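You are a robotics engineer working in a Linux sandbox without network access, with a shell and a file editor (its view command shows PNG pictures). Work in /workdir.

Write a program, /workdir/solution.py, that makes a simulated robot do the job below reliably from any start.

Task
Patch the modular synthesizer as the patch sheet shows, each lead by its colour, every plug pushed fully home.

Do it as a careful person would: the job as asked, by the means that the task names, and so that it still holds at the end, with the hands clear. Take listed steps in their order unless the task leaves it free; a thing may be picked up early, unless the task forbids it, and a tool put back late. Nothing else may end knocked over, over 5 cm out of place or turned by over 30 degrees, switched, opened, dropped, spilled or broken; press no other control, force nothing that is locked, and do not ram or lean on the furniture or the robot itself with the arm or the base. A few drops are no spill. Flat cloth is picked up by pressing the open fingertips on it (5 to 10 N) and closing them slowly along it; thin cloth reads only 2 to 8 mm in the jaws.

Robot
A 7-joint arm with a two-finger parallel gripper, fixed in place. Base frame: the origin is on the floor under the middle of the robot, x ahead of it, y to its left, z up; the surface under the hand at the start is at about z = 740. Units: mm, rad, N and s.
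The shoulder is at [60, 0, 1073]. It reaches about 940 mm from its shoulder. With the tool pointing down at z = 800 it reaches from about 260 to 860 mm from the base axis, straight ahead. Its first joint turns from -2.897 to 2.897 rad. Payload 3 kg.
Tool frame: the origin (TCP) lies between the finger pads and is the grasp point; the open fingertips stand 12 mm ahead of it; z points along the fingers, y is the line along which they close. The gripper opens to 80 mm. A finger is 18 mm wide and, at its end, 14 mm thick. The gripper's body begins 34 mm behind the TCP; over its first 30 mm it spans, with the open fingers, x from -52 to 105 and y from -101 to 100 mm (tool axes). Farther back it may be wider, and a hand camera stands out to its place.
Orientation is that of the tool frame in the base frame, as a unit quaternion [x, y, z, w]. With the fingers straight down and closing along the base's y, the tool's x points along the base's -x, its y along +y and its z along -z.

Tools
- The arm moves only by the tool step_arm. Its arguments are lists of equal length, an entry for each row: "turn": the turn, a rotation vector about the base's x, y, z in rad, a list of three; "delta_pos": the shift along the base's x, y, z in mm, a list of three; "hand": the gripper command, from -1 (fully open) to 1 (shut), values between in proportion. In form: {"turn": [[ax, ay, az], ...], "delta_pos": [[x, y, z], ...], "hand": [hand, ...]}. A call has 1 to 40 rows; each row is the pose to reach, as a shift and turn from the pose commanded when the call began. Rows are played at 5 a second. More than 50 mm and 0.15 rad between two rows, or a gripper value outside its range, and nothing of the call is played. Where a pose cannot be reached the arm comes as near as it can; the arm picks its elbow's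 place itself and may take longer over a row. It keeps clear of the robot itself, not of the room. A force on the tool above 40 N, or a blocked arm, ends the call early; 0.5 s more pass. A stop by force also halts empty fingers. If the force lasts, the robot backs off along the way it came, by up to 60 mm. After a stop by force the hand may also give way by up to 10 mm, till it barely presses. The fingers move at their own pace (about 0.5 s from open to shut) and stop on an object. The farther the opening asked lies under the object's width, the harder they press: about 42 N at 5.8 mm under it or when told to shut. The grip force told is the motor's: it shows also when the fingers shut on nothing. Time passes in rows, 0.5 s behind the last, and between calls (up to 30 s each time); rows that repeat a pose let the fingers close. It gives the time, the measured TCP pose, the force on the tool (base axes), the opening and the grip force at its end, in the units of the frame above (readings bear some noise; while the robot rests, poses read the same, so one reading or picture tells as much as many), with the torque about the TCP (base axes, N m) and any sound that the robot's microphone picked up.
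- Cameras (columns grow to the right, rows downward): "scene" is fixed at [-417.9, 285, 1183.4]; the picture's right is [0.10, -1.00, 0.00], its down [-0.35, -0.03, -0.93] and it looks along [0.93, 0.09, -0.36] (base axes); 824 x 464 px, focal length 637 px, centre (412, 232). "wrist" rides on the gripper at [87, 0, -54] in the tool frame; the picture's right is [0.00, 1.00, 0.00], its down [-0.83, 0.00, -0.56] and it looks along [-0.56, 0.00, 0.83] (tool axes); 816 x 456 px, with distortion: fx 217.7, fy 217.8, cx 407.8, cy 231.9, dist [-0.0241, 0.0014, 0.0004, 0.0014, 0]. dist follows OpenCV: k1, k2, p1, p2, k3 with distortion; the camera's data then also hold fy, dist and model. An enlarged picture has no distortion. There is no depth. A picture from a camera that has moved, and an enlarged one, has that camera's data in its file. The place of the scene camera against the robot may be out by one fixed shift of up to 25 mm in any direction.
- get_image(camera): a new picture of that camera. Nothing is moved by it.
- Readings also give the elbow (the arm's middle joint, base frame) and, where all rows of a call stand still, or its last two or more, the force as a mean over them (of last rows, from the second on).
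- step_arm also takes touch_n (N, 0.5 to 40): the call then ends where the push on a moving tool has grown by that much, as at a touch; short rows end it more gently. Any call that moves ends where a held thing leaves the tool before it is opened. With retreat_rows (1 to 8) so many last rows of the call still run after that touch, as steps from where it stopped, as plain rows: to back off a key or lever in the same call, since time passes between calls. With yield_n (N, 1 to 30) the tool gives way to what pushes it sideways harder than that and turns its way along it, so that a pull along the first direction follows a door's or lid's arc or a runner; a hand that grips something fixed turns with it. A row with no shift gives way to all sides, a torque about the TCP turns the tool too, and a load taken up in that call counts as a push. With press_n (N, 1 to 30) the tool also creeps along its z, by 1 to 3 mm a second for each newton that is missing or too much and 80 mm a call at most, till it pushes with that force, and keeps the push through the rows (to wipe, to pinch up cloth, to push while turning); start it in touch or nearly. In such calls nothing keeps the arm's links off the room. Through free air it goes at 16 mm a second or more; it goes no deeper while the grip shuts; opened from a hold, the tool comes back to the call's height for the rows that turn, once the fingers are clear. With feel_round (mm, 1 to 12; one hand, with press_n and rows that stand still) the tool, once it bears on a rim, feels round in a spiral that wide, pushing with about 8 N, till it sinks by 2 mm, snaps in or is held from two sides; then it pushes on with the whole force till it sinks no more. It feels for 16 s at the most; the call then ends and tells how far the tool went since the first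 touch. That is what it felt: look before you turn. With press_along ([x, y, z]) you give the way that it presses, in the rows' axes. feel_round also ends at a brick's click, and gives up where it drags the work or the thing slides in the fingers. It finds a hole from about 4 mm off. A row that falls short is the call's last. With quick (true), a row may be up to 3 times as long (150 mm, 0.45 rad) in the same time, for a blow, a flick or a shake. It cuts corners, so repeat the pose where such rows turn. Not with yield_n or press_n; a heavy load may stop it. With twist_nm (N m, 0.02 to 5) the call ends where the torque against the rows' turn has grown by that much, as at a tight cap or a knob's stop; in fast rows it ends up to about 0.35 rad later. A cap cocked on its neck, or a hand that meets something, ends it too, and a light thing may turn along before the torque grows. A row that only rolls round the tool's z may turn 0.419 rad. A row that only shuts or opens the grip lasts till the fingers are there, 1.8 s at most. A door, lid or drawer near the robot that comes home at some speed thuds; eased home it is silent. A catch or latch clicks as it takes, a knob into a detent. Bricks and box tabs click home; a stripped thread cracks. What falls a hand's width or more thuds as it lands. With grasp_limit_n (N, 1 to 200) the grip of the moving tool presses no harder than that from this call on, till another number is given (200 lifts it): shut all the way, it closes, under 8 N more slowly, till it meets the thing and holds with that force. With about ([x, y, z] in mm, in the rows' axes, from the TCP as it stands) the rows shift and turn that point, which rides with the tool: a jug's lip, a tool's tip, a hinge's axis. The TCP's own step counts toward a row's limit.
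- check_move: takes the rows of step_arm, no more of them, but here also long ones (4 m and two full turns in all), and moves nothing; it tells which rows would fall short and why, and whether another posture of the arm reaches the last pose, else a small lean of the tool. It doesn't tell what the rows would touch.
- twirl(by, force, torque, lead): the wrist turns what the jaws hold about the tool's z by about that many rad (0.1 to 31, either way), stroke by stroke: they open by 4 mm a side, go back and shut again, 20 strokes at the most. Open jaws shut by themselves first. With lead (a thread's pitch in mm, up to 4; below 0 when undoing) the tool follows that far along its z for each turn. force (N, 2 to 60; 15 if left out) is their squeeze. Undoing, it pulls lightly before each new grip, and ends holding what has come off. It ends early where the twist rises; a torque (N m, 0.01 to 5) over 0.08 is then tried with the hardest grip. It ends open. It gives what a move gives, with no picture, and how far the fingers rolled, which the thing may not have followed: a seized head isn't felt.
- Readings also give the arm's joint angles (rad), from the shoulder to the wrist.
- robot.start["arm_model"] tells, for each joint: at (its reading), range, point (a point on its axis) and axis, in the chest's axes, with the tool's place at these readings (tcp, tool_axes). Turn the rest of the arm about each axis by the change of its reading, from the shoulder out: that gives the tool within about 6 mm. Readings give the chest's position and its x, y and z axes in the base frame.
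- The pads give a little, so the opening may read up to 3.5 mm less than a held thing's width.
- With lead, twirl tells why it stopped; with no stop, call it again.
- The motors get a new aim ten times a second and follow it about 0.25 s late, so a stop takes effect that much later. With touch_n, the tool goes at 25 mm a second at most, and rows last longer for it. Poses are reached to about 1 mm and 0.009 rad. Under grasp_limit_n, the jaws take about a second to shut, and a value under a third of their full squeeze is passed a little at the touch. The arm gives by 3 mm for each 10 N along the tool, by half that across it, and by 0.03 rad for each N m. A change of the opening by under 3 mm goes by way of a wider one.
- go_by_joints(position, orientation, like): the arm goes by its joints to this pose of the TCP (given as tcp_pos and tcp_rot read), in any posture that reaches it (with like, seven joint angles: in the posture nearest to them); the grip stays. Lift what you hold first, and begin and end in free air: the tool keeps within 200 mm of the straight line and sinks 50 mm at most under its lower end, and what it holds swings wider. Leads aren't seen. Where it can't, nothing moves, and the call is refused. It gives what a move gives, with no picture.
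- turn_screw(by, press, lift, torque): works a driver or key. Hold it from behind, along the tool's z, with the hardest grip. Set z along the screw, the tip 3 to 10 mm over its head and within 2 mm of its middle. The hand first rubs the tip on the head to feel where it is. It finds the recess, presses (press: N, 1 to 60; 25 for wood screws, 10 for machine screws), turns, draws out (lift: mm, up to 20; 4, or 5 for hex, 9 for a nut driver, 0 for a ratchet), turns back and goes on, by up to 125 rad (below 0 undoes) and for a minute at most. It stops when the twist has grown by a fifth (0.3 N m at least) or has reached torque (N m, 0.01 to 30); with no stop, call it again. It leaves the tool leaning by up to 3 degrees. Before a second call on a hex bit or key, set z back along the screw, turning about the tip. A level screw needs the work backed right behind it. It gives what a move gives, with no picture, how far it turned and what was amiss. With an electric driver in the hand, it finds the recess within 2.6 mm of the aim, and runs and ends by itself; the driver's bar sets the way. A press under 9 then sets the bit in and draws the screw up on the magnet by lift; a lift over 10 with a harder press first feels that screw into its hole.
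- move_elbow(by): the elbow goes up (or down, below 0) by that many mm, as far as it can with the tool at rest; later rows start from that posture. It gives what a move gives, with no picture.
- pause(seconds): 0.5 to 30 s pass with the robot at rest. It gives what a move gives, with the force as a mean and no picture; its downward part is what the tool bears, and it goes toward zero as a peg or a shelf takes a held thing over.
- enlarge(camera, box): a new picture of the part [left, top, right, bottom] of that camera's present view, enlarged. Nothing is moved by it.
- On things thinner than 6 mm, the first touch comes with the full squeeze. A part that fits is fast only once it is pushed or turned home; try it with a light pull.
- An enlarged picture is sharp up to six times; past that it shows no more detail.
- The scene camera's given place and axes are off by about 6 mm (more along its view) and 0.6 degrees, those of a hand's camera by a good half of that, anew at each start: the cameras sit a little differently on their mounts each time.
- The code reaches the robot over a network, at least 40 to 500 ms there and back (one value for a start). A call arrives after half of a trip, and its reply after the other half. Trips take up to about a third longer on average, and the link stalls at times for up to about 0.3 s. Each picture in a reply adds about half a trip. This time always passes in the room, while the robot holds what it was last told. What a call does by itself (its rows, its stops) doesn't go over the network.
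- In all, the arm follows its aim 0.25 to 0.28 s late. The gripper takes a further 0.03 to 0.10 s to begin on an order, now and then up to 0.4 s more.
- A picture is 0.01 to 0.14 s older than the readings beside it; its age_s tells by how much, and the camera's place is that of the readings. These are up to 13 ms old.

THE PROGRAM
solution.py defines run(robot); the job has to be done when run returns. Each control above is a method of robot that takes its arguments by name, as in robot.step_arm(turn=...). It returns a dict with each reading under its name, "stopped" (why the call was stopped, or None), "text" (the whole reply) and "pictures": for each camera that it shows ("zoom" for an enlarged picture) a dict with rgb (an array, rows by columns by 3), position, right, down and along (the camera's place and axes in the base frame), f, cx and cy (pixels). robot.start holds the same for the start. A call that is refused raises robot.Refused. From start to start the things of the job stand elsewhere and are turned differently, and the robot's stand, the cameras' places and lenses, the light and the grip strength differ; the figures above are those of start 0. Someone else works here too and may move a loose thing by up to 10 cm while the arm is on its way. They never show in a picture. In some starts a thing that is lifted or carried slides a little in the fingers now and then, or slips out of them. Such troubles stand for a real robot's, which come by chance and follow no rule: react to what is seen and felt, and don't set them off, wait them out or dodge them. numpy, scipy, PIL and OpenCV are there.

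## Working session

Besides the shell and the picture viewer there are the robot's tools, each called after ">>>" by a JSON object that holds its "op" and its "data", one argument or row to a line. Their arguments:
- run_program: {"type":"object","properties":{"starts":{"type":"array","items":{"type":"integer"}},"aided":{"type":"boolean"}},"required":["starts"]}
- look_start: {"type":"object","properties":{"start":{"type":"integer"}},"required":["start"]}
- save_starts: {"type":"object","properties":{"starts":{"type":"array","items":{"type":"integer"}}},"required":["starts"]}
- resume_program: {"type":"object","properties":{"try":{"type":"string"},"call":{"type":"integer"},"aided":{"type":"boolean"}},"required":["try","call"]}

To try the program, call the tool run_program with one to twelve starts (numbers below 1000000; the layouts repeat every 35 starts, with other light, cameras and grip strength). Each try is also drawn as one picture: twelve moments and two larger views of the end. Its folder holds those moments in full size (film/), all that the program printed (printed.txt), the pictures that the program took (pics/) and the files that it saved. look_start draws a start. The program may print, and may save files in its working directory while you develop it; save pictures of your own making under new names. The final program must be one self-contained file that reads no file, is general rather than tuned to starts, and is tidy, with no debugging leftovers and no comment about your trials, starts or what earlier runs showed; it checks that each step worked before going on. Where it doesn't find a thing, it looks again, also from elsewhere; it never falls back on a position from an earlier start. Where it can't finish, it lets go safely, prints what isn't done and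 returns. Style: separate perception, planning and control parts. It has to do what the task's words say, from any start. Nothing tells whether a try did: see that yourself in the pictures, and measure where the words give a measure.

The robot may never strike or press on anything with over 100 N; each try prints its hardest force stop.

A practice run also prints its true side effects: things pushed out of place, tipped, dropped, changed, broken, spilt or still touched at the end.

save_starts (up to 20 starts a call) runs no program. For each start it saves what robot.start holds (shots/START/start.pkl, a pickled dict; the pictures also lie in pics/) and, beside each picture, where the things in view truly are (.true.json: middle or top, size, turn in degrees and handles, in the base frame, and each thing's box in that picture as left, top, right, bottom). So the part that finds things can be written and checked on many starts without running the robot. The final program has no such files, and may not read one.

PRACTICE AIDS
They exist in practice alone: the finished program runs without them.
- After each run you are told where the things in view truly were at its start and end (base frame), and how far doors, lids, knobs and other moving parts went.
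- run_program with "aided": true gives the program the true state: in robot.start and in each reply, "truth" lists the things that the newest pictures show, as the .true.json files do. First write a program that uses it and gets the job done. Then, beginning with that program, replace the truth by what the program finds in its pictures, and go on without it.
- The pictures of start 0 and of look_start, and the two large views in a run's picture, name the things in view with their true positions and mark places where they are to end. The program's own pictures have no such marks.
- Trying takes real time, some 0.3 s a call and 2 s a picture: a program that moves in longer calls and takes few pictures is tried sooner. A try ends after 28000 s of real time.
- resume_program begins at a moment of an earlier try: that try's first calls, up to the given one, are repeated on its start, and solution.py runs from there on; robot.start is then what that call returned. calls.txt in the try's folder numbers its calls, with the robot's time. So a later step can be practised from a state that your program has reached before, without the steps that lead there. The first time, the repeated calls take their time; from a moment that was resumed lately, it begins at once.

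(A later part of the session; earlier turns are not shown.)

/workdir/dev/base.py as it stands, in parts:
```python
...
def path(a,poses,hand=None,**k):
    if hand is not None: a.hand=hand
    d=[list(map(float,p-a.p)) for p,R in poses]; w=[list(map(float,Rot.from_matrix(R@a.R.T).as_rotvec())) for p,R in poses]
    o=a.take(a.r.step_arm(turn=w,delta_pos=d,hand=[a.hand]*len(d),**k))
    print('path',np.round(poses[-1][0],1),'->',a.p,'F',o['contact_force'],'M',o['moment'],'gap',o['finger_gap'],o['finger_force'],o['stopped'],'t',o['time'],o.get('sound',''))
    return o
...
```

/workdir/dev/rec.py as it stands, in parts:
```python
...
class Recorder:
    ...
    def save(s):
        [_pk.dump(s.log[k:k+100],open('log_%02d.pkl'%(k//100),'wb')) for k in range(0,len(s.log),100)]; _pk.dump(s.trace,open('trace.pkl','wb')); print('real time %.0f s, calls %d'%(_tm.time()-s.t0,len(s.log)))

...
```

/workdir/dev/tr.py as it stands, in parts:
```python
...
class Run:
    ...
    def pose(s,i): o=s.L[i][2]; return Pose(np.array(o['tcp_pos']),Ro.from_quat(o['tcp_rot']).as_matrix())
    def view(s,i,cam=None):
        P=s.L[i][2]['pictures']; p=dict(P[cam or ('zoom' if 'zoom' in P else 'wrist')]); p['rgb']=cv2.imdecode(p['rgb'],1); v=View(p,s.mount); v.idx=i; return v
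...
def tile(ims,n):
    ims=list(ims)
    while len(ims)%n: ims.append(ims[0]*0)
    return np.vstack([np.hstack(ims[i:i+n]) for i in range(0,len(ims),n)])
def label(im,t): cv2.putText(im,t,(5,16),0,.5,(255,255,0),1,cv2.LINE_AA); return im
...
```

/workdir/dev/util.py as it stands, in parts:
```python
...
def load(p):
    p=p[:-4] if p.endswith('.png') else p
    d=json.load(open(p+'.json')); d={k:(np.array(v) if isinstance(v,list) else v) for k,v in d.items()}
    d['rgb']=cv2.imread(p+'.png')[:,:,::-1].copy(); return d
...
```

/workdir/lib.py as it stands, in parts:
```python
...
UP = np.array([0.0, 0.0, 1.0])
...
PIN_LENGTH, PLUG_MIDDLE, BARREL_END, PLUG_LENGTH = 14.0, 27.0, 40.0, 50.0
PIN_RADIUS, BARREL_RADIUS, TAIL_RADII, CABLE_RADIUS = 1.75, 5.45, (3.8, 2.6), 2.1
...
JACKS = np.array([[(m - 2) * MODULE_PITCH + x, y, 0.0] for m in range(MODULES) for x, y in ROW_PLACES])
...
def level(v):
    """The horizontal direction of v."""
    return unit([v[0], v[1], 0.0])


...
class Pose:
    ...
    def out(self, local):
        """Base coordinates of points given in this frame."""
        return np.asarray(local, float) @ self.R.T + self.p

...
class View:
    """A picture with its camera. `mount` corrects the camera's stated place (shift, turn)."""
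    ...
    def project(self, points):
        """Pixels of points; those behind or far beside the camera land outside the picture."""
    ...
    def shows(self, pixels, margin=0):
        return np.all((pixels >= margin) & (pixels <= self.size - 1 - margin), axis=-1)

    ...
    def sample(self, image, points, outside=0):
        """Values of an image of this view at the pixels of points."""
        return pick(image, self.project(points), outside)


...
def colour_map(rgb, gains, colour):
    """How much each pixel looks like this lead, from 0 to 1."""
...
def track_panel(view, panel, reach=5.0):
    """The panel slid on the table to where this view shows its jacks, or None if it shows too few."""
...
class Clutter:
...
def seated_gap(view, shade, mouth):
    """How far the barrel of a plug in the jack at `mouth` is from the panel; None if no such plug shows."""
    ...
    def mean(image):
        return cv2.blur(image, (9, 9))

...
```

>>> {"op": "run_program", "data": {
  "starts": [117,118,122,124,125,126],
  "aided": true
}}

```text
start 117: the program ran to its end; ended at 1247 s after 520 calls; force stops 1, the hardest at 40 N; side effects: none; picture: runs/040_start117/film.png
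truly, at the start (base frame, mm): blue patch lead middle [340.0, 656.0, 742.0]; blue patch plug middle [251.0, 587.0, 745.0], turned -41.0 degrees; blue patch plug middle [285.0, 557.0, 745.0], turned -41.0 degrees; red patch lead middle [317.0, 557.0, 743.0]; red patch plug middle [212.0, 519.0, 745.0], turned -58.0 degrees; red patch plug middle [236.0, 480.0, 745.0], turned -58.0 degrees; green patch lead middle [297.0, 264.0, 742.0]; green patch plug middle [184.0, 422.0, 745.0], turned -147.0 degrees; green patch plug middle [410.0, 106.0, 745.0], turned -147.0 degrees; orange patch lead middle [601.0, 128.0, 742.0]; orange patch plug middle [492.0, 106.0, 745.0], turned -71.0 degrees; orange patch plug middle [507.0, 63.0, 745.0], turned -71.0 degrees; purple patch lead middle [740.0, 215.0, 742.0]; purple patch plug middle [670.0, 126.0, 745.0], turned -26.0 degrees; purple patch plug middle [711.0, 105.0, 745.0], turned -26.0 degrees; modular synthesizer middle [434.0, 367.0, 768.0], turned -53.0 degrees
truly, at the end (base frame, mm): blue patch lead middle [333.0, 469.0, 816.0]; blue patch plug middle [354.0, 493.0, 803.0], turned -170.0 degrees; blue patch plug middle [394.0, 440.0, 803.0], turned 104.0 degrees; red patch lead middle [361.0, 442.0, 828.0]; red patch plug middle [349.0, 407.0, 803.0], turned 145.0 degrees; red patch plug middle [433.0, 388.0, 803.0], turned 77.0 degrees; green patch lead middle [382.0, 378.0, 820.0]; green patch plug middle [352.0, 449.0, 803.0], turned -129.0 degrees; green patch plug middle [473.0, 335.0, 803.0], turned 46.0 degrees; orange patch lead middle [477.0, 356.0, 849.0]; orange patch plug middle [388.0, 354.0, 803.0], turned 135.0 degrees; orange patch plug middle [512.0, 282.0, 803.0], turned -153.0 degrees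; purple patch lead middle [508.0, 314.0, 848.0]; purple patch plug middle [510.0, 238.0, 803.0], turned -46.0 degrees; purple patch plug middle [428.0, 301.0, 803.0], turned -98.0 degrees; modular synthesizer middle [434.0, 367.0, 768.0], turned -53.0 degrees
                                                                                                                                                                                                                                                                                                                                                                                                                                                                                                                                                                                                                                                                                                                                                                                                                                                                                                                                                                                                                                                                                                                                                                                                                                                                                                                                                                                                                                                                                                                                                                                                                                                                                                                                                                                                                                                                                                                                                                                                                                                                                                                                                                                                                           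                                                                                                                                                                                                                                                                                                                                                     
RESULT 10 t 1246.5

start 118: the program ran to its end; ended at 1251 s after 524 calls; force stops 0; side effects: none; picture: runs/040_start118/film.png
truly, at the start (base frame, mm): blue patch lead middle [413.0, 478.0, 742.0]; blue patch plug middle [306.0, 440.0, 745.0], turned -58.0 degrees; blue patch plug middle [330.0, 401.0, 745.0], turned -58.0 degrees; red patch lead middle [375.0, 407.0, 747.0]; red patch plug middle [297.0, 326.0, 745.0], turned -29.0 degrees; red patch plug middle [337.0, 303.0, 745.0], turned -30.0 degrees; green patch lead middle [390.0, 141.0, 742.0]; green patch plug middle [245.0, 270.0, 745.0], turned -135.0 degrees; green patch plug middle [535.0, 12.0, 745.0], turned -135.0 degrees; orange patch lead middle [696.0, 56.0, 742.0]; orange patch plug middle [623.0, -31.0, 745.0], turned -28.0 degrees; orange patch plug middle [664.0, -52.0, 745.0], turned -28.0 degrees; purple patch lead middle [837.0, 112.0, 742.0]; purple patch plug middle [791.0, 9.0, 745.0], turned -12.0 degrees; purple patch plug middle [836.0, -1.0, 745.0], turned -12.0 degrees; modular synthesizer middle [553.0, 216.0, 768.0], turned -49.0 degrees
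truly, at the end (base frame, mm): blue patch lead middle [452.0, 275.0, 812.0]; blue patch plug middle [464.0, 337.0, 803.0], turned 173.0 degrees; blue patch plug middle [508.0, 287.0, 803.0], turned -171.0 degrees; red patch lead middle [530.0, 289.0, 830.0]; red patch plug middle [551.0, 237.0, 803.0], turned -90.0 degrees; red patch plug middle [466.0, 250.0, 803.0], turned 172.0 degrees; green patch lead middle [489.0, 230.0, 838.0]; green patch plug middle [466.0, 292.0, 803.0], turned -108.0 degrees; green patch plug middle [594.0, 187.0, 803.0], turned -55.0 degrees; orange patch lead middle [584.0, 202.0, 860.0]; orange patch plug middle [509.0, 200.0, 803.0], turned 140.0 degrees; orange patch plug middle [637.0, 137.0, 803.0], turned -130.0 degrees; purple patch lead middle [630.0, 172.0, 846.0]; purple patch plug middle [639.0, 93.0, 803.0], turned -41.0 degrees; purple patch plug middle [552.0, 151.0, 803.0], turned -93.0 degrees; modular synthesizer middle [553.0, 216.0, 768.0], turned -49.0 degrees
                                                                                                                                                                                                                                                                                                                                                                                                                                                                                                                                                                                                                                                                                                                                                                                                                                                                                                                                                                                                                                                                                                                                                                                                                                                                                                                                                                                                                         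                                                                                                                                                                                                                                                                                                                                                                                                                                                                                                                                                                                                                                                                                                                                                                                                                                                                                                                                                                                                                                                                                                                                                       
RESULT 10 t 1251.1

start 122: the program ran to its end; ended at 1010 s after 425 calls; force stops 0; side effects: none; picture: runs/040_start122/film.png
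truly, at the start (base frame, mm): blue patch lead middle [280.0, 640.0, 742.0]; blue patch plug middle [198.0, 560.0, 745.0], turned -32.0 degrees; blue patch plug middle [237.0, 536.0, 745.0], turned -32.0 degrees; red patch lead middle [381.0, 603.0, 742.0]; red patch plug middle [289.0, 536.0, 745.0], turned -42.0 degrees; red patch plug middle [323.0, 505.0, 745.0], turned -42.0 degrees; green patch lead middle [300.0, 300.0, 742.0]; green patch plug middle [152.0, 426.0, 745.0], turned -133.0 degrees; green patch plug middle [447.0, 175.0, 745.0], turned -133.0 degrees; orange patch lead middle [738.0, 245.0, 742.0]; orange patch plug middle [660.0, 181.0, 745.0], turned -46.0 degrees; orange patch plug middle [692.0, 147.0, 745.0], turned -46.0 degrees; purple patch lead middle [698.0, 85.0, 742.0]; purple patch plug middle [602.0, 25.0, 745.0], turned -46.0 degrees; purple patch plug middle [634.0, -8.0, 745.0], turned -46.0 degrees; modular synthesizer middle [502.0, 354.0, 768.0], turned -50.0 degrees
truly, at the end (base frame, mm): blue patch lead middle [469.0, 506.0, 845.0]; blue patch plug middle [458.0, 425.0, 803.0], turned -22.0 degrees; blue patch plug middle [415.0, 475.0, 803.0], turned 25.0 degrees; red patch lead middle [419.0, 415.0, 822.0]; red patch plug middle [415.0, 389.0, 803.0], turned 167.0 degrees; red patch plug middle [500.0, 375.0, 803.0], turned 139.0 degrees; green patch lead middle [512.0, 387.0, 853.0]; green patch plug middle [543.0, 324.0, 803.0], turned -101.0 degrees; green patch plug middle [416.0, 431.0, 803.0], turned 5.0 degrees; orange patch lead middle [560.0, 318.0, 829.0]; orange patch plug middle [457.0, 339.0, 803.0], turned -114.0 degrees; orange patch plug middle [585.0, 274.0, 803.0], turned 121.0 degrees; purple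 patch lead middle [573.0, 304.0, 839.0]; purple patch plug middle [500.0, 288.0, 803.0], turned 121.0 degrees; purple patch plug middle [586.0, 230.0, 803.0], turned -60.0 degrees; modular synthesizer middle [502.0, 354.0, 768.0], turned -50.0 degrees
                                                                                                                                                                                                                                                                                                                                                                                                                                                                                                                                                                                                                                                                                                                                                                                                                                                                                                                                                                                                                                                                                                                                                                                                                                                                                                                                                                                                                                                                                                                                                                                                                                                                                                                                                                                                                                                                                                                                                                                                                                                                                                                                                                                                                                   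                                                                                                                                                                                                                                                                                                                                             
RESULT 10 t 1010.0

start 124: the program ran to its end; ended at 1068 s after 426 calls; force stops 1, the hardest at 40 N; side effects: none; picture: runs/040_start124/film.png
truly, at the start (base frame, mm): blue patch lead middle [192.0, 643.0, 742.0]; blue patch plug middle [95.0, 584.0, 745.0], turned -47.0 degrees; blue patch plug middle [127.0, 550.0, 745.0], turned -47.0 degrees; red patch lead middle [338.0, 619.0, 742.0]; red patch plug middle [234.0, 576.0, 745.0], turned -55.0 degrees; red patch plug middle [260.0, 538.0, 745.0], turned -55.0 degrees; green patch lead middle [399.0, 322.0, 742.0]; green patch plug middle [261.0, 458.0, 745.0], turned -138.0 degrees; green patch plug middle [537.0, 185.0, 745.0], turned -138.0 degrees; orange patch lead middle [659.0, 302.0, 742.0]; orange patch plug middle [562.0, 243.0, 745.0], turned -47.0 degrees; orange patch plug middle [593.0, 210.0, 745.0], turned -47.0 degrees; purple patch lead middle [718.0, 138.0, 742.0]; purple patch plug middle [605.0, 130.0, 745.0], turned -74.0 degrees; purple patch plug middle [618.0, 86.0, 745.0], turned -74.0 degrees; modular synthesizer middle [462.0, 443.0, 768.0], turned -45.0 degrees
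truly, at the end (base frame, mm): blue patch lead middle [349.0, 558.0, 812.0]; blue patch plug middle [411.0, 511.0, 803.0], turned 3.0 degrees; blue patch plug middle [365.0, 557.0, 803.0], turned 53.0 degrees; red patch lead middle [463.0, 433.0, 824.0]; red patch plug middle [372.0, 471.0, 803.0], turned 52.0 degrees; red patch plug middle [458.0, 464.0, 803.0], turned 87.0 degrees; green patch lead middle [397.0, 456.0, 843.0]; green patch plug middle [505.0, 417.0, 803.0], turned -147.0 degrees; green patch plug middle [369.0, 513.0, 803.0], turned 79.0 degrees; orange patch lead middle [460.0, 371.0, 824.0]; orange patch plug middle [419.0, 424.0, 803.0], turned 161.0 degrees; orange patch plug middle [551.0, 371.0, 803.0], turned 124.0 degrees; purple patch lead middle [549.0, 395.0, 836.0]; purple patch plug middle [556.0, 327.0, 803.0], turned -81.0 degrees; purple patch plug middle [465.0, 378.0, 803.0], turned -90.0 degrees; modular synthesizer middle [462.0, 443.0, 768.0], turned -45.0 degrees
                                                                                                                                                                                                                                                                                                                                                                                                                                                                                                                                                                                                                                                                                                                                                                                                                                                                                                                                                                                                                                                                                                                                                                                                                                                                                                                                                                                                                                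                                                                                                                                                                                                                                                                                                                                                                                                                                                                                                                                                                                                                                                                                                                                                                                                                                                                                                                                                                                                                                                                                                                                                
RESULT 10 t 1068.2

start 125: the program ran to its end; ended at 1513 s after 614 calls; force stops 0; side effects: none; picture: runs/040_start125/film.png
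truly, at the start (base frame, mm): blue patch lead middle [446.0, 620.0, 742.0]; blue patch plug middle [355.0, 553.0, 745.0], turned -42.0 degrees; blue patch plug middle [389.0, 522.0, 745.0], turned -42.0 degrees; red patch lead middle [362.0, 544.0, 743.0]; red patch plug middle [283.0, 462.0, 745.0], turned -32.0 degrees; red patch plug middle [322.0, 437.0, 745.0], turned -32.0 degrees; green patch lead middle [381.0, 311.0, 742.0]; green patch plug middle [226.0, 428.0, 745.0], turned -130.0 degrees; green patch plug middle [536.0, 194.0, 745.0], turned -130.0 degrees; orange patch lead middle [738.0, 206.0, 745.0]; orange patch plug middle [652.0, 136.0, 746.0], turned -37.0 degrees; orange patch plug middle [682.0, 105.0, 746.0], turned -37.0 degrees; purple patch lead middle [690.0, 135.0, 742.0]; purple patch plug middle [650.0, 29.0, 745.0], turned -10.0 degrees; purple patch plug middle [695.0, 22.0, 745.0], turned -12.0 degrees; modular synthesizer middle [530.0, 341.0, 768.0], turned -46.0 degrees
truly, at the end (base frame, mm): blue patch lead middle [494.0, 469.0, 814.0]; blue patch plug middle [435.0, 456.0, 803.0], turned 34.0 degrees; blue patch plug middle [481.0, 409.0, 803.0], turned 87.0 degrees; red patch lead middle [445.0, 395.0, 822.0]; red patch plug middle [441.0, 370.0, 803.0], turned 169.0 degrees; red patch plug middle [527.0, 362.0, 803.0], turned 112.0 degrees; green patch lead middle [456.0, 354.0, 830.0]; green patch plug middle [439.0, 412.0, 803.0], turned -10.0 degrees; green patch plug middle [573.0, 314.0, 803.0], turned 129.0 degrees; orange patch lead middle [592.0, 291.0, 848.0]; orange patch plug middle [487.0, 323.0, 803.0], turned -112.0 degrees; orange patch plug middle [619.0, 267.0, 803.0], turned -126.0 degrees;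 purple patch lead middle [612.0, 290.0, 874.0]; purple patch plug middle [622.0, 223.0, 803.0], turned -56.0 degrees; purple patch plug middle [533.0, 275.0, 803.0], turned -108.0 degrees; modular synthesizer middle [530.0, 341.0, 768.0], turned -46.0 degrees
                                                                                                                                                                                                                                                                                                                                                                                                                                                                                                                                                                                                                                                                                                                                                                                                                                                                                                                                                                                                                                                                                                                                                                                                                                                                                                                                                                                                                                                                                                                                                                                                                                                                                                                                                                                                                                                                                                                                                                                                                                                                                                                                                                                                                           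                                                                                                                                                                                                                                                                                                                                                     
RESULT 10 t 1512.6

start 126: the program ran to its end; ended at 1238 s after 514 calls; force stops 0; side effects: none; picture: runs/040_start126/film.png
truly, at the start (base frame, mm): blue patch lead middle [278.0, 501.0, 742.0]; blue patch plug middle [194.0, 422.0, 745.0], turned -29.0 degrees; blue patch plug middle [234.0, 400.0, 745.0], turned -29.0 degrees; red patch lead middle [485.0, 531.0, 742.0]; red patch plug middle [376.0, 506.0, 745.0], turned -69.0 degrees; red patch plug middle [393.0, 463.0, 745.0], turned -69.0 degrees; green patch lead middle [454.0, 150.0, 742.0]; green patch plug middle [320.0, 290.0, 745.0], turned -139.0 degrees; green patch plug middle [588.0, 10.0, 745.0], turned -139.0 degrees; orange patch lead middle [754.0, 150.0, 742.0]; orange patch plug middle [714.0, 43.0, 745.0], turned -32.0 degrees; purple patch lead middle [841.0, 94.0, 742.0]; purple patch plug middle [776.0, 1.0, 745.0], turned -23.0 degrees; purple patch plug middle [818.0, -17.0, 745.0], turned -23.0 degrees; address label middle [249.0, 600.0, 815.0], turned -45.0 degrees; label feeder middle [267.0, 618.0, 777.0], turned -45.0 degrees
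truly, at the end (base frame, mm): blue patch lead middle [500.0, 356.0, 808.0]; blue patch plug middle [438.0, 349.0, 803.0], turned 31.0 degrees; blue patch plug middle [485.0, 302.0, 803.0], turned 140.0 degrees; red patch lead middle [448.0, 291.0, 820.0]; red patch plug middle [444.0, 262.0, 803.0], turned 138.0 degrees; red patch plug middle [531.0, 255.0, 803.0], turned 162.0 degrees; green patch lead middle [486.0, 300.0, 839.0]; green patch plug middle [577.0, 208.0, 803.0], turned 119.0 degrees; green patch plug middle [442.0, 305.0, 803.0], turned -83.0 degrees; orange patch lead middle [535.0, 160.0, 822.0]; orange patch plug middle [491.0, 215.0, 803.0], turned 124.0 degrees; orange patch plug middle [623.0, 160.0, 803.0], turned 120.0 degrees; purple patch lead middle [616.0, 190.0, 843.0]; purple patch plug middle [627.0, 116.0, 803.0], turned -55.0 degrees; purple patch plug middle [537.0, 168.0, 803.0], turned -91.0 degrees; modular synthesizer middle [534.0, 234.0, 768.0], turned -46.0 degrees
                                                                                                                                                                                                                                                                                                                                                                                                                                                                                                                                                                                                                                                                                                                                                                                                                                                                                                                                                                                                                                                                                                                                                                                                                                                                                                                                                                                                                            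                                                                                                                                                                                                                                                                                                                                                                                                                                                                                                                                                                                                                                                                                                                                                                                                                                                                                                                                                                                                                                                                                                                                                    
RESULT 10 t 1238.1
```

```bash
cd /workdir; R="040_start117 040_start118 040_start122 040_start124 040_start125 040_start126"; python3 dev/s.py $R | cut -c1-900 | sed -E 's/ roll up\([^)]*\) IN#[0-9]+t/ →t/'; python3 dev/t_roll.py $R | tail -20
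```

```text
== 040_start117
L- L0.87,0.85 c0.8 c6.6 c0.8 grip#36 →t94
L0.83 c2.1 <<The blue lead: the plug is not as it was seen.>> overlook#71 L0.85 c4.3 place[-40.,-162.] unplug#86 lay_out#89 up(0,-0.1,0.80) IN#96t198
L0.85 c1.7 c2.0 grip#111 →t272
L0.88,0.88 c0.4 c1.1 c0.4 grip#140 →t342
L0.86 c3.4 place[-271.1,-106.9] unplug#180 lay_out#183 up(5,-0.0,0.90) IN#190t428
L0.94 c0.7 grip#205 →t502
L0.89 c0.8 grip#234 roll overlook#247 up(1,-0.1,0.88) IN#252t588
L0.92 None place[-271.1,-106.9] unplug#287! lay_out#287! <<The green lead: its plug cannot be pulled from the jack.>> overlook#290 L0.87 None place[-271.1,-106.9] unplug#314! lay_out#314! <<The green lead: its plug cannot be pulled from the jack.>> overlook#317 L0.88 None place[-271.1,-106.9] unplug#338 lay_out#341 up(1,0.0,0.84) IN#348t822
L0.94 c1.5 c1.4 grip#364 →t910
L0.87,0.85 c0.0 c0.8 c0.0 grip#394 →t982
L0.77 c0.7 grip#429 →t1063
L0.84,0.83 c0.0 grip#458 →t1133
L0.85 c0.0 grip#493 overlook#497 →t1227
inspect{} <<The patch is done.>> <<real time 1599 s, calls 521>> <<RESULT 10 t 1246.5>>
odd: 28:move_e 37:move_e 331:40N 365:move_e
== 040_start118
L0.85,0.66 None c1.7 c1.8 c1.7 grip#33 roll! <<The blue lead: the plug did not roll.>> place[-120.,-142.] put_down#45 overlook#48 L0.88 c3.5 L- L- L- L0.87,0.86 None c3.0 grip#82 →t208
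L- L- place[-296.1,-106.9] unplug#126 lay_out#129 up(0,-0.0,0.83) IN#138t304
L0.90 c0.0 grip#153 →t382
L0.98,0.93 c0.0 grip#184 →t456
L0.94 c0.8 grip#219 →t541
L0.85 c0.0 grip#248 →t614
L0.90 c4.1 place[-296.1,-106.9] unplug#296 lay_out#299 overlook#305 up(1,-0.0,0.89) IN#310t739
L0.96 c0.2 grip#325 overlook#329 →t834
L0.88,0.84 c0.0 grip#358 carry#361 carry#364 pull_clear#365 →t932
L0.80 c1.1 grip#401 →t1015
L0.88,0.80 c0.0 grip#430 →t1085
L0.91 c0.0 grip#465 →t1167
inspect{11: 3.0} unplug#503 up(11,0.0,0.81) IN#510t1226
inspect{} <<The patch is done.>> <<real time 1674 s, calls 525>> <<RESULT 10 t 1251.1>>
odd: 39:left 41:move_e 256:move_e 269:move_e 271:go_by_ 352:move_e 373:move_e
== 040_start122
L- L0.87,0.85 c1.6 c0.2 grip#36 →t97
L0.85 c0.7 c0.8 grip#72 →t174
L0.86,0.85 c1.7 c0.8 c0.9 grip#101 →t242
L0.59 None place[-296.1,-106.9] unplug#141 lay_out#144 up(5,0.0,0.92) IN#151t334
L0.87 c0.2 grip#166 →t407
L0.85 c1.0 grip#195 roll overlook#208 up(1,0.1,0.86) IN#215t502
L0.96 c0.0 grip#236 overlook#240 →t606
L0.82,0.80 c2.0 c2.8 c2.9 grip#268 →t673
L0.78 c5.9 place[302.,-60.] unplug#308 lay_out#311 up(12,-0.0,0.93) IN#318t761
L0.91 c2.3 c2.2 grip#333 →t838
L0.87,0.82 c0.0 grip#362 →t907
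L0.91 c0.1 grip#397 →t987
inspect{} <<The patch is done.>> <<real time 1300 s, calls 426>> <<RESULT 10 t 1010.0>>
odd: 28:move_e 37:move_e
== 040_start124
L0.85,0.80 c0.0 grip#31 →t94
L0.80 c2.1 grip#67 →t179
L0.86,0.85 c2.2 c0.4 grip#96 →t252
L0.84 c2.9 grip#131 carry#134 carry#137 pull_clear#138 →t360
L0.80 c2.0 L0.86 c0.0 grip#171 →t454
L0.92 c3.7 place[-296.1,-106.9] unplug#211 lay_out#214 up(1,0.0,0.86) IN#221t548
L0.91 c0.2 grip#236 →t630
L0.79,0.77 c3.0 c0.8 grip#265 →t702
L0.70 c5.9 place[327.,-0.] unplug#305 lay_out#308 up(12,-0.0,0.81) IN#315t794
L0.85 c0.0 grip#330 →t873
L0.82,0.77 c0.1 c0.0 grip#359 →t947
L0.82 c0.6 c0.8 grip#396 →t1036
inspect{} <<The patch is done.>> <<real time 1435 s, calls 427>> <<RESULT 10 t 1068.2>>
odd: 29:40N 32:move_e
== 040_start125
L0.88,0.86 c5.2 c5.3 c5.2 grip#31 →t93
L0.88 c2.2 <<The blue lead: the plug is not as it was seen.>> overlook#66 L0.86 c0.2 grip#76 →t193
L0.85,0.82 c0.2 c2.3 c0.2 grip#105 →t268
L0.64 None place[-296.1,-106.9] unplug#145 lay_out#148 up(5,0.0,0.92) IN#155t362
L0.88 c4.2 c4.0 grip#170 →t445
L0.90 c0.0 grip#201 →t524
L- L- L- place[-296.1,-106.9] unplug#251 lay_out#254 up(1,-0.1,0.83) IN#261t632
L0.92 c0.0 grip#276 overlook#280 →t730
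L0.88,0.85 c4.5 c2.1 c2.0 c2.1 grip#310 →t813
L- L0.86 None place[327.,0.] unplug#354 lay_out#357 up(12,-0.0,0.73) IN#364t916
L0.93 c0.0 grip#379 →t1013
up(8,0.7,0.93)! →t1078
L0.88,0.72 c0.0 grip#436 →t1152
L0.93 c0.6 grip#471 →t1236
inspect{0: 4.25} unplug#509 up(0,-0.0,0.70) IN#516t1301
inspect{0: 4.5} unplug#540 up(0,0.0,0.58) IN#547t1369
inspect{0: 4.5} unplug#571 up(0,-0.2,0.54) miss#586 up(0,-0.0,0.57) sweep_round#592 IN#594t1466
inspect{} <<The patch is done.>> <<real time 1917 s, calls 615>> <<RESULT 10 t 1512.6>>
odd: 32:move_e
== 040_start126
L0.87,0.85 c0.0 grip#31 →t91
L0.90 c1.6 grip#66 →t170
L0.88,0.86 c1.2 c0.2 grip#95 →t244
L0.93 c3.4 place[-302.,-60.] unplug#135 lay_out#138 up(5,0.0,0.93) IN#145t331
L0.91 c0.2 grip#160 →t406
L0.81 c1.7 L0.85 c0.8 grip#196 overlook#200 →t528
L- L- L- place[-302.,-60.] unplug#252 lay_out#255 up(1,0.0,0.89) IN#262t639
L0.93 c1.0 c1.1 grip#278 overlook#284 →t743
L0.82,0.81 c2.9 c1.1 grip#315 →t816
L0.65 None place[302.,-60.] unplug#356 lay_out#359 up(12,0.0,0.80) IN#366t906
L0.90 c0.0 grip#381 →t982
L0.86,0.82 c0.2 c0.0 grip#410 →t1053
L0.92 c0.0 grip#445 →t1133
inspect{0: 5.0} unplug#483 up(0,-0.0,0.76) IN#490t1193
up(0,-0.0,0.76) sweep_round#500 IN#502t1214
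inspect{} <<The patch is done.>> <<real time 1642 s, calls 515>> <<RESULT 10 t 1238.1>>
odd: 186:move_e 188:go_by_ 247:move_e 279:move_e 282:move_e 285:move_e 292:move_e 305:move_e 323:move_e
111 r wall (-179,-45) bel (11.6,6.7) s0.95 tilt78 true (12.5,6.0) tilt 78 short by -0.9 | after (4.2,12.1) 5  
176 r wall (-179,-45) bel (10.1,10.8) s0.84 tilt78 true (10.7,10.0) tilt 77 short by -0.6 | after (-2.6,20.4) 9  
207 g wall (-179,-45) bel (12.6,7.9) s0.78 tilt78 true (13.3,7.2) tilt 78 short by -0.8 | after (3.2,14.1) 0  
285 g wall (-179,-45) bel (13.1,7.3) s0.84 tilt78 true (14.0,7.2) tilt 78 short by -0.8 | after (3.6,13.8) 2  
316 o wall (179,-45) bel (3.5,8.7) s0.56 tilt78 true (3.9,8.8) tilt 78 short by -0.5 | after (-0.2,8.1) 2  
385 o wall (179,-45) bel (11.9,7.1) s0.80 tilt78 true (12.4,6.9) tilt 78 short by -0.5 | after (4.8,13.1) 1  
413 o wall (179,-15) bel (11.3,9.0) s0.77 tilt47 true (12.1,8.2) tilt 52 short by 0.0 | after (6.2,10.2) 1  
442 p wall (179,-45) bel (10.9,6.9) s0.74 tilt78 true (11.0,6.8) tilt 78 short by -0.1 | after (1.0,15.8) 7  
477 p wall (179,-45) bel (9.5,8.7) s0.68 tilt78 true (10.1,8.7) tilt 79 short by -0.6 | after (1.2,13.2) 4  
== 040_start126
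37 b wall (-179,-15) bel (12.5,7.0) s0.77 tilt78 true (13.5,7.4) tilt 78 short by -1.0 | after (1.9,16.2) 1  
72 b wall (-179,-15) bel (9.3,8.6) s0.79 tilt78 true (9.8,8.2) tilt 74 short by -0.5 | after (1.6,14.6) 1  
101 r wall (-179,-45) bel (11.0,7.3) s0.85 tilt78 true (12.1,7.4) tilt 79 short by -1.2 | after (2.3,12.4) 0  
166 r wall (-179,-45) bel (11.6,7.0) s0.85 tilt78 true (12.5,7.0) tilt 78 short by -0.9 | after (1.6,14.8) 1  
205 g wall (-179,-15) bel (8.8,8.9) s0.78 tilt78 true (9.3,8.2) tilt 75 short by -0.6 | after (-0.1,14.1) 2  
290 g wall (-179,-45) bel (9.7,9.7) s0.85 tilt79 true (10.7,9.7) tilt 78 short by -1.0 | after (-1.0,16.9) 3  
321 o wall (179,0) bel (8.2,10.0) s0.76 tilt78 true (9.1,10.2) tilt 78 short by -0.9 | after (-1.9,18.1) 11  
387 o wall (179,-45) bel (9.7,6.9) s0.68 tilt78 true (10.9,6.8) tilt 78 short by -1.2 | after (1.6,13.0) 8  
416 p wall (179,-30) bel (11.6,7.3) s0.71 tilt79 true (12.0,8.2) tilt 78 short by -0.5 | after (3.5,14.2) 3  
451 p wall (179,-45) bel (10.3,7.0) s0.73 tilt79 true (10.8,7.0) tilt 78 short by -0.5 | after (4.2,11.2) 0  
```

```bash
cd /workdir; cat dev/tr.py; cat dev/t_gap.py; grep -n "def seated_gap" -A45 src/d_plug.py
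```

```text
import sys,pickle; sys.path.insert(0,'/workdir/dev'); sys.path.insert(0,'/workdir')
import numpy as np, cv2, lib
from lib import *
from util import save,draw_plug
from scipy.spatial.transform import Rotation as Ro
def back(v):
    if isinstance(v,tuple):
        if v[0]=='Plug': return Plug(*v[1:])
        if v[0]=='Pose': return Pose(*v[1:])
        if v[0]=='Grasp': return Grasp(back(v[1]),v[2],back(v[3]),v[4],v[5])
        return v
    if isinstance(v,list): return [back(x) for x in v]
    return v
def load_log(name):
    import glob
    return [x for p in sorted(glob.glob(f'/workdir/runs/{name}/log*.pkl')) for x in pickle.load(open(p,'rb'))]
class Run:
    def __init__(s,name):
        s.name=name
        s.L=load_log(name); s.T=[{k:back(v) for k,v in t.items()} for t in pickle.load(open(f'/workdir/runs/{name}/trace.pkl','rb'))]
        s.mount=s.T[-1]['mount']; s.gains=s.T[-1]['gains']; s.panel=[t['panel'] for t in s.T if t['panel']][0]
        v=s.view(0,'wrist'); p=s.pose(0); s.in_tool=Pose(p.into(v.stated.p),p.R.T@v.stated.R)
    def pose(s,i): o=s.L[i][2]; return Pose(np.array(o['tcp_pos']),Ro.from_quat(o['tcp_rot']).as_matrix())
    def view(s,i,cam=None):
        P=s.L[i][2]['pictures']; p=dict(P[cam or ('zoom' if 'zoom' in P else 'wrist')]); p['rgb']=cv2.imdecode(p['rgb'],1); v=View(p,s.mount); v.idx=i; return v
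    def tool(s,v): return Pose.placing(s.in_tool.p,v.stated.p,v.stated.R@s.in_tool.R.T)
    def colour_at(s,i):
        c=[t['args'][0] for t in s.T if t['name'] in ('find_plugs','look_for_plugs') and t['n0']<=i]; return c[-1]
def f(a,n=1): return '('+','.join(('%.'+str(n)+'f')%x for x in a)+')'
def tile(ims,n):
    ims=list(ims)
    while len(ims)%n: ims.append(ims[0]*0)
    return np.vstack([np.hstack(ims[i:i+n]) for i in range(0,len(ims),n)])
def label(im,t): cv2.putText(im,t,(5,16),0,.5,(255,255,0),1,cv2.LINE_AA); return im
def true_held(r,i,colour):
    """truth of the held plug in the tool frame around call i (centre, dip from tilt)"""
    idx=[j for j in range(i-1,i+2) if j<len(r.L) and 'tcp_pos' in r.L[j][2]]
    j=idx[0]; pose=r.pose(j)
    c=[t for t in r.L[j][2]['truth'] if t['name']==colour+' patch plug']
    t=min(c,key=lambda t:np.linalg.norm(t['centre']-pose.p))
    cen=pose.into(t['centre'])
    dips=np.radians(np.arange(-60,150,.25)); ax=np.c_[np.cos(dips),0*dips,np.sin(dips)]
    tilt=np.degrees(np.arccos(-(ax@pose.R.T)[:,2]))
    e=np.abs(tilt-t['tilt']); cand=[k for k in range(1,len(e)-1) if e[k]<=e[k-1] and e[k]<e[k+1] and e[k]<3]
    return cen,[float(np.degrees(dips[k])) for k in cand]
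def plot(series,xs,W=900,H=110,marks=()):
    im=np.full((H,W,3),255,np.uint8)
    X=lambda x:(np.asarray(x)-xs[0])/(xs[-1]-xs[0])*(W-1)
    for m in range(int(np.ceil(xs[0])),int(xs[-1])+1):
        cv2.line(im,(int(X(m)),0),(int(X(m)),H if m%5==0 else 5),(200,200,200) if m not in marks else (0,200,0),1)
    for m in marks: cv2.line(im,(int(X(m)),0),(int(X(m)),H),(0,200,0),1)
    for y,c in zip(series,[(0,0,0),(255,0,0),(0,0,255)]):
        y=np.asarray(y); y=(y-y.min())/(np.ptp(y)+1e-9)
        cv2.polylines(im,[np.c_[X(xs),(1-y)*(H-6)+3].astype(np.int32)],False,c,1,cv2.LINE_AA)
    return im
def steady_truth(r,i,colour):
    """averages the in-hand truth over the calls around i in which the plug is held hard"""
    def ok(j): return 0<=j<len(r.L) and ('tcp_pos' not in r.L[j][2] or (r.L[j][2]['finger_force']>0.8*max(o.get('finger_force',0) for _,_,o,_ in r.L) and 'press_n' not in r.L[j][1] and r.L[j][1].get('touch_n',0)<12))
    a=b=i
    if not ok(i-1): a=b=i-1
    while ok(a-1): a-=1
    while ok(b+1): b+=1
    cs=[];dips=np.radians(np.arange(-30,130,.25)); ax=np.c_[np.cos(dips),0*dips,np.sin(dips)]; err=0
    for j in range(a,b+1):
        if 'tcp_pos' not in r.L[j][2]: continue
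        pose=r.pose(j); t=min([t for t in r.L[j][2]['truth'] if t['name']==colour+' patch plug'],key=lambda t:np.linalg.norm(t['centre']-pose.p))
        cs.append(pose.into(t['centre'])); err=err+np.minimum((np.degrees(np.arccos(np.clip(-(ax@pose.R.T)[:,2],-1,1)))-t['tilt'])**2,30)
    err=err+0.004*np.abs(np.degrees(dips)-75); d=dips[np.argmin(err)]; a=np.array([np.cos(d),0,np.sin(d)])
    return Plug(np.mean(cs,0)+25*a,a)
from tr import *
import glob,os
for d in sorted(glob.glob('/workdir/runs/03[0-9]_*')+glob.glob('/workdir/runs/02[6-9]_*')):
    name=os.path.basename(d)
    try: L=load_log(name)
    except Exception as e: continue
    if len(L)<150: continue
    a=[];b=[];c=[]
    for i,(n,k,o,dt) in enumerate(L):
        if n=='step_arm' and k.get('grasp_limit_n')==200.0:
            rows=len(k['hand']); dz=k['delta_pos'][-1][2]
            (b if rows==1 else a if dz>5 else c).append(o['finger_gap'])
    ff=np.median([o['finger_force'] for n,k,o,dt in L if o.get('finger_force',0)>18])
    print(name,f'F{ff:.0f}','pick',*[f'{g:.1f}' for g in a],'| unplug',*[f'{g:.1f}' for g in b],'| roll',f'{min(c):.1f}-{max(c):.1f}')
218:def seated_gap(view, shade, mouth):
219-    """How far the barrel of a plug in the jack at `mouth` is from the panel; None if no such plug shows."""
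220-    near = level(view.pose.p - mouth)
221-    heights = np.arange(-8.0, 34.0, 0.25)
222-
223-    def coloured(ahead, aside):
224-        return view.sample(shade, mouth + ahead * near + np.outer(aside, np.cross(UP, near))[:, None] + np.outer(heights, UP))
225-
226-    face, beside = coloured(BARREL_RADIUS - 0.7, (-2.0, 0.0, 2.0)).mean(0), coloured(0.0, (-8.5, 8.5)).min(0)
227-    gaps = np.arange(-2.0, PIN_LENGTH, 0.25)
228-    foot = [face[np.abs(heights - gap - 2) < 2].mean() - face[np.abs(heights - gap + 2) < 2].mean() for gap in gaps]
229-    body = [(face - beside)[np.abs(heights - gap - 10) < 10].mean() for gap in gaps]
230-    best = int(np.argmax(np.add(foot, body)))
231-    return float(gaps[best]) if foot[best] > 0.55 and body[best] > 0.6 else None
232-
233-
234-def spot_held(view, shade, tool, guess):
235-    """The rough pose of the plug between the jaws, in the tool frame, from where its colour ends and from its creases."""
236-    eye, aside = tool.into(view.pose.p) * [1, 0, 1], np.arange(-10.0, 10.1, 0.25)
237-    sights = np.arange(-30.0, 42.0, 0.1) / 110 + np.radians(45)
238-
239-    def rays(angles):
240-        return np.stack([-np.sin(angles), 0 * angles, np.cos(angles)], -1)
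241-
242-    def sight_of(points):
243-        return np.arctan2(eye[0] - points[:, 0], points[:, 2] - eye[2])
244-
245-    strip = tool.out(eye + 110 * rays(sights)[:, None] + np.outer(aside, [0, 1, 0]))
246-    colour = view.sample(shade, strip)
247-    middle = max(aside[np.abs(aside) < 3], key=lambda y: colour.sum(0) @ np.interp(np.abs(aside - y), (4, 7, 9), (1, -1, 0)))
248-    core, wide = (np.abs(aside - middle) < half for half in (0.9, 4.0))
249-    line, full = colour[:, core].mean(1), ndimage.uniform_filter1d(colour[:, wide].mean(1), 81, origin=-40)
250-    starts = (np.roll(line, -8) - np.roll(line, 8)) * full
251-    front = 8 + np.argmax(ndimage.uniform_filter1d(starts, 17)[8:-8])
252-    if starts[front] < 0.4:
253-        return None
254-    light = ndimage.gaussian_filter1d(np.log(view.sample(view.rgb, strip[:, core]).max(-1) + 8.0).mean(1), 1.0)
255-
256-    dips, ranges = (grid.ravel() for grid in np.meshgrid(np.radians(np.arange(-40, 125, 0.5)), np.arange(75.0, 140.0, 1.5)))
257-    ways, near = rays(dips - np.pi / 2), rays(dips - np.pi)
258-    from_behind = ways @ rays(sights[front]) > 0
259-    edge = eye + ranges[:, None] * rays(sights[front]) + [0, middle, 0]
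260-    tips = edge + PIN_LENGTH * ways - np.where(from_behind, BARREL_RADIUS - 0.5, PIN_RADIUS)[:, None] * near
261-    middles = tips - PLUG_MIDDLE * ways
262-    scores = plug_likeness(view, shade, tool.out(middles), ways @ tool.R.T)
263-    for behind, radius, width in CREASES:
```

```bash
cd /workdir; cat > dev/t_insp.py <<'P'
from tr import *
ims=[]
for arg in sys.argv[1:]:
    name,jack=arg.split(':'); jack=int(jack)
    r=Run(name)
    col=[c for c,j in {'blue':(0,3),'red':(5,6),'green':(1,9),'orange':(8,12),'purple':(11,13)}.items() if jack in j][0]
    t=[t for t in r.T if t['name']=='inspect' and t['res']][0]
    P=t['panel']; mouth=P.out(JACKS[jack])
    for i in range(t['n0'],t['n1']):
        n,k,o,dt=r.L[i]
        if n!='enlarge': continue
        v=r.view(i); pan=track_panel(v,P,5.0) or P; mouth=pan.out(JACKS[jack])
        sh=colour_map(v.rgb,r.gains,col); g=seated_gap(v,sh,mouth)
        tr_=[x for x in o.get('truth',r.L[i-1][2].get('truth')) if x['name']==col+' patch plug']
        tr_=min(tr_,key=lambda x:np.linalg.norm(x['centre']-mouth)) if tr_ else None
        px=v.project(mouth+UP*15); s=int(max(25,np.linalg.norm(v.project(mouth+UP*15+pan.R[:,0]*30)-px)))
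        im=v.rgb.copy(); 
        M=np.array([[110/s,0,110-px[0]*110/s],[0,110/s,110-px[1]*110/s]])
        c=cv2.warpAffine(im,M,(220,220),flags=cv2.INTER_CUBIC)
        near=level(v.pose.p-mouth)
        for h in (0,10,26):
            q=M@np.r_[v.project(mouth+near*BARREL_RADIUS+UP*h),1]; cv2.circle(c,(int(q[0]),int(q[1])),1,(255,255,0),-1)
        ims.append(label(c,f"{name[-3:]} {i} {g} z{tr_['centre'][2] if tr_ else ''}"))
    while len(ims)%7: ims.append(ims[0]*0)
save(tile(ims,7),'/workdir/v/x.png') if False else cv2.imwrite('/workdir/v/x.png',tile(ims,7)[...,::-1])
P
python3 dev/t_insp.py 040_start125:0 040_start126:0 040_start118:11
```

```text
(no output)
```

View /workdir/v/x.png

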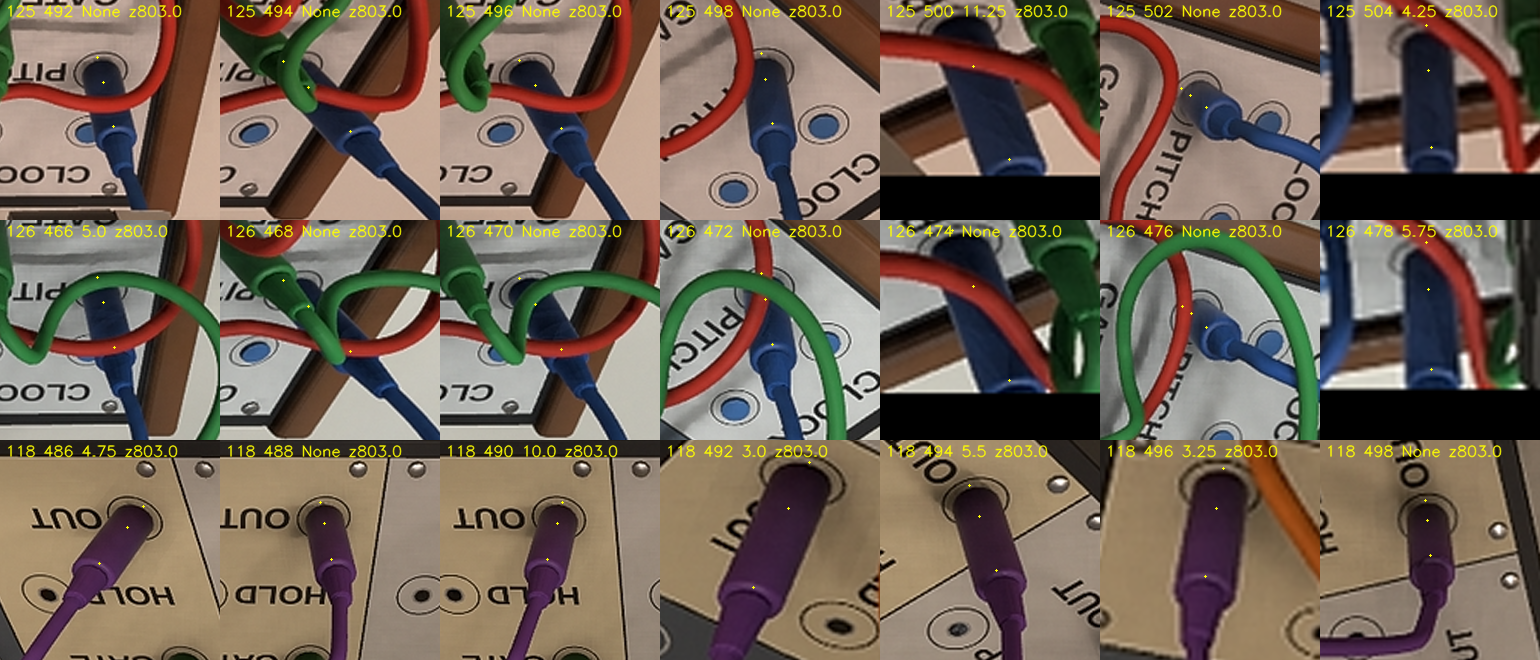

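```bash
cd /workdir; grep -n "def colour_map" -A22 src/*.py | cut -c1-170; cat > dev/t_seat0.py <<'P'
from tr import *
import glob,os
PATCH={'blue':(0,3),'red':(5,6),'green':(1,9),'orange':(8,12),'purple':(11,13)}
data=[]
for d in sorted(glob.glob('/workdir/runs/03[5-9]_*')+glob.glob('/workdir/runs/04*')):
    name=os.path.basename(d)
    try: r=Run(name)
    except Exception as e: continue
    for t in r.T:
        if t['name']!='inspect': continue
        P=t['panel']; views=[]
        for i in range(t['n0'],t['n1']):
            n,k,o,dt=r.L[i]
            if n!='enlarge': continue
            v=r.view(i); pan=track_panel(v,P,5.0) or P
            truth=o.get('truth') or r.L[i-1][2].get('truth') or []
            z={}
            for j,c in t['plugged'].items():
                m=pan.out(JACKS[j]); c_=[x for x in truth if x['name']==c+' patch plug' and np.linalg.norm((x['centre']-m)[:2])<6]
                z[j]=c_[0]['centre'][2] if c_ else None
            p=dict(o['pictures']['zoom'])
            views.append((i,p,pan.p,pan.R,z))
        data.append((name,t['n0'],r.mount,r.gains,t['plugged'],views))
pickle.dump(data,open('/workdir/dev/seat.pkl','wb')); print(len(data),sum(len(d[-1]) for d in data))
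print([(d[0],d[1],j,z) for d in data for j,z in d[-1][0][-1].items() if z is None or z>804.5])
P
python3 dev/t_seat0.py
```

```text
src/b_view.py:83:def colour_map(rgb, gains, colour):
src/b_view.py-84-    """How much each pixel looks like this lead, from 0 to 1."""
src/b_view.py-85-    balanced = cv2.GaussianBlur(rgb.astype(np.float32), (0, 0), 0.6) * gains.astype(np.float32)
src/b_view.py-86-    red, green, blue = cv2.split(balanced)
src/b_view.py-87-    top = np.maximum(np.maximum(red, green), blue)
src/b_view.py-88-    saturation = (top - np.minimum(np.minimum(red, green), blue)) / (top + 8)
src/b_view.py-89-    hue = np.degrees(np.arctan2(0.866 * (green - blue), red - (green + blue) / 2))
src/b_view.py-90-    own_hue, hue_range, least = COLOURS[colour]
src/b_view.py-91-    off = np.abs((hue - own_hue + 180) % 360 - 180)
src/b_view.py-92-    return np.clip((saturation - least) / 0.2 + 0.5, 0, 1) * np.clip((hue_range - off) / 5 + 0.5, 0, 1)
27 130
[('038_start131', 352, 3, 813.0), ('038_start169', 407, 9, 805.0), ('039_start109', 356, 6, None)]
```

```bash
cd /workdir; cat > dev/t_seat.py <<'P'
from tr import *
from collections import Counter
data=pickle.load(open('/workdir/dev/seat.pkl','rb'))
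def parts(view, shade, mouth):
    near = level(view.pose.p - mouth)
    heights = np.arange(-8.0, 46.0, 0.25)
    def coloured(ahead, aside):
        return view.sample(shade, mouth + ahead * near + np.outer(aside, np.cross(UP, near))[:, None] + np.outer(heights, UP))
    def fall(line, at):
        return line[np.abs(heights - at + 2) < 2].mean() - line[np.abs(heights - at - 2) < 2].mean()
    face, beside = coloured(BARREL_RADIUS - 0.7, (-2.0, 0.0, 2.0)).mean(0), coloured(0.0, (-8.5, 8.5)).min(0)
    flanks = coloured(AH, (-AS, AS)).mean(0)
    gaps = np.arange(-2.0, PIN_LENGTH, 0.25)
    foot = np.array([-fall(face, gap) for gap in gaps])
    shoulder = np.array([fall(flanks, gap + 26) for gap in gaps])
    body = np.array([(face - beside)[np.abs(heights - gap - 10) < 10].mean() for gap in gaps])
    return gaps,foot,shoulder,body
if __name__=='__main__':
  for AH,AS in ((-2.9,4.6),(-2.2,4.9),(-3.4,4.3)):
    S=[];F=[]
    for name,n0,mount,gains,plugged,views in data:
        for i,p,pp,pR,z in views:
            p=dict(p); p['rgb']=cv2.imdecode(p['rgb'],1); v=View(p,mount); pan=Pose(pp,pR)
            sh={c:colour_map(v.rgb,gains,c) for c in set(plugged.values())}
            for j,c in plugged.items():
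                if z[j]!=803: continue
                m=pan.out(JACKS[j])
                if not v.shows(v.project(m+UP*np.array([[0],[30.]])),3).all(): continue
                g,fo,s,b=parts(v,sh[c],m-UP*4)
                S.append((g[np.argmax(s)]-4,s.max())); F.append((g[np.argmax(fo)]-4,fo.max()))
    for nm,X in (('sh',np.array(S)),('foot',np.array(F))):
        print(AH,AS,nm,len(X),'strength',np.percentile(X[:,1],[5,25,50,75]).round(2),'pos',np.percentile(X[X[:,1]>0.45,0],[1,5,25,50,75,95,99]).round(1))
P
python3 dev/t_seat.py
```

```text
-2.9 4.6 sh 1112 strength [0.26 0.67 0.85 0.91] pos [-4.5 -2.5 -1.8 -1.5 -1.  -0.5  0.6]
-2.9 4.6 foot 1112 strength [0.07 0.58 0.86 0.94] pos [0.  0.5 0.8 1.2 1.8 7.2 9.8]
-2.2 4.9 sh 1112 strength [0.15 0.49 0.7  0.82] pos [-4.  -2.2 -1.5 -1.2 -0.8 -0.2  4.6]
-2.2 4.9 foot 1112 strength [0.07 0.58 0.86 0.94] pos [0.  0.5 0.8 1.2 1.8 7.2 9.8]
-3.4 4.3 sh 1112 strength [0.35 0.76 0.88 0.93] pos [-5.5 -2.8 -1.8 -1.5 -1.  -0.8  0. ]
-3.4 4.3 foot 1112 strength [0.07 0.58 0.86 0.94] pos [0.  0.5 0.8 1.2 1.8 7.2 9.8]
```

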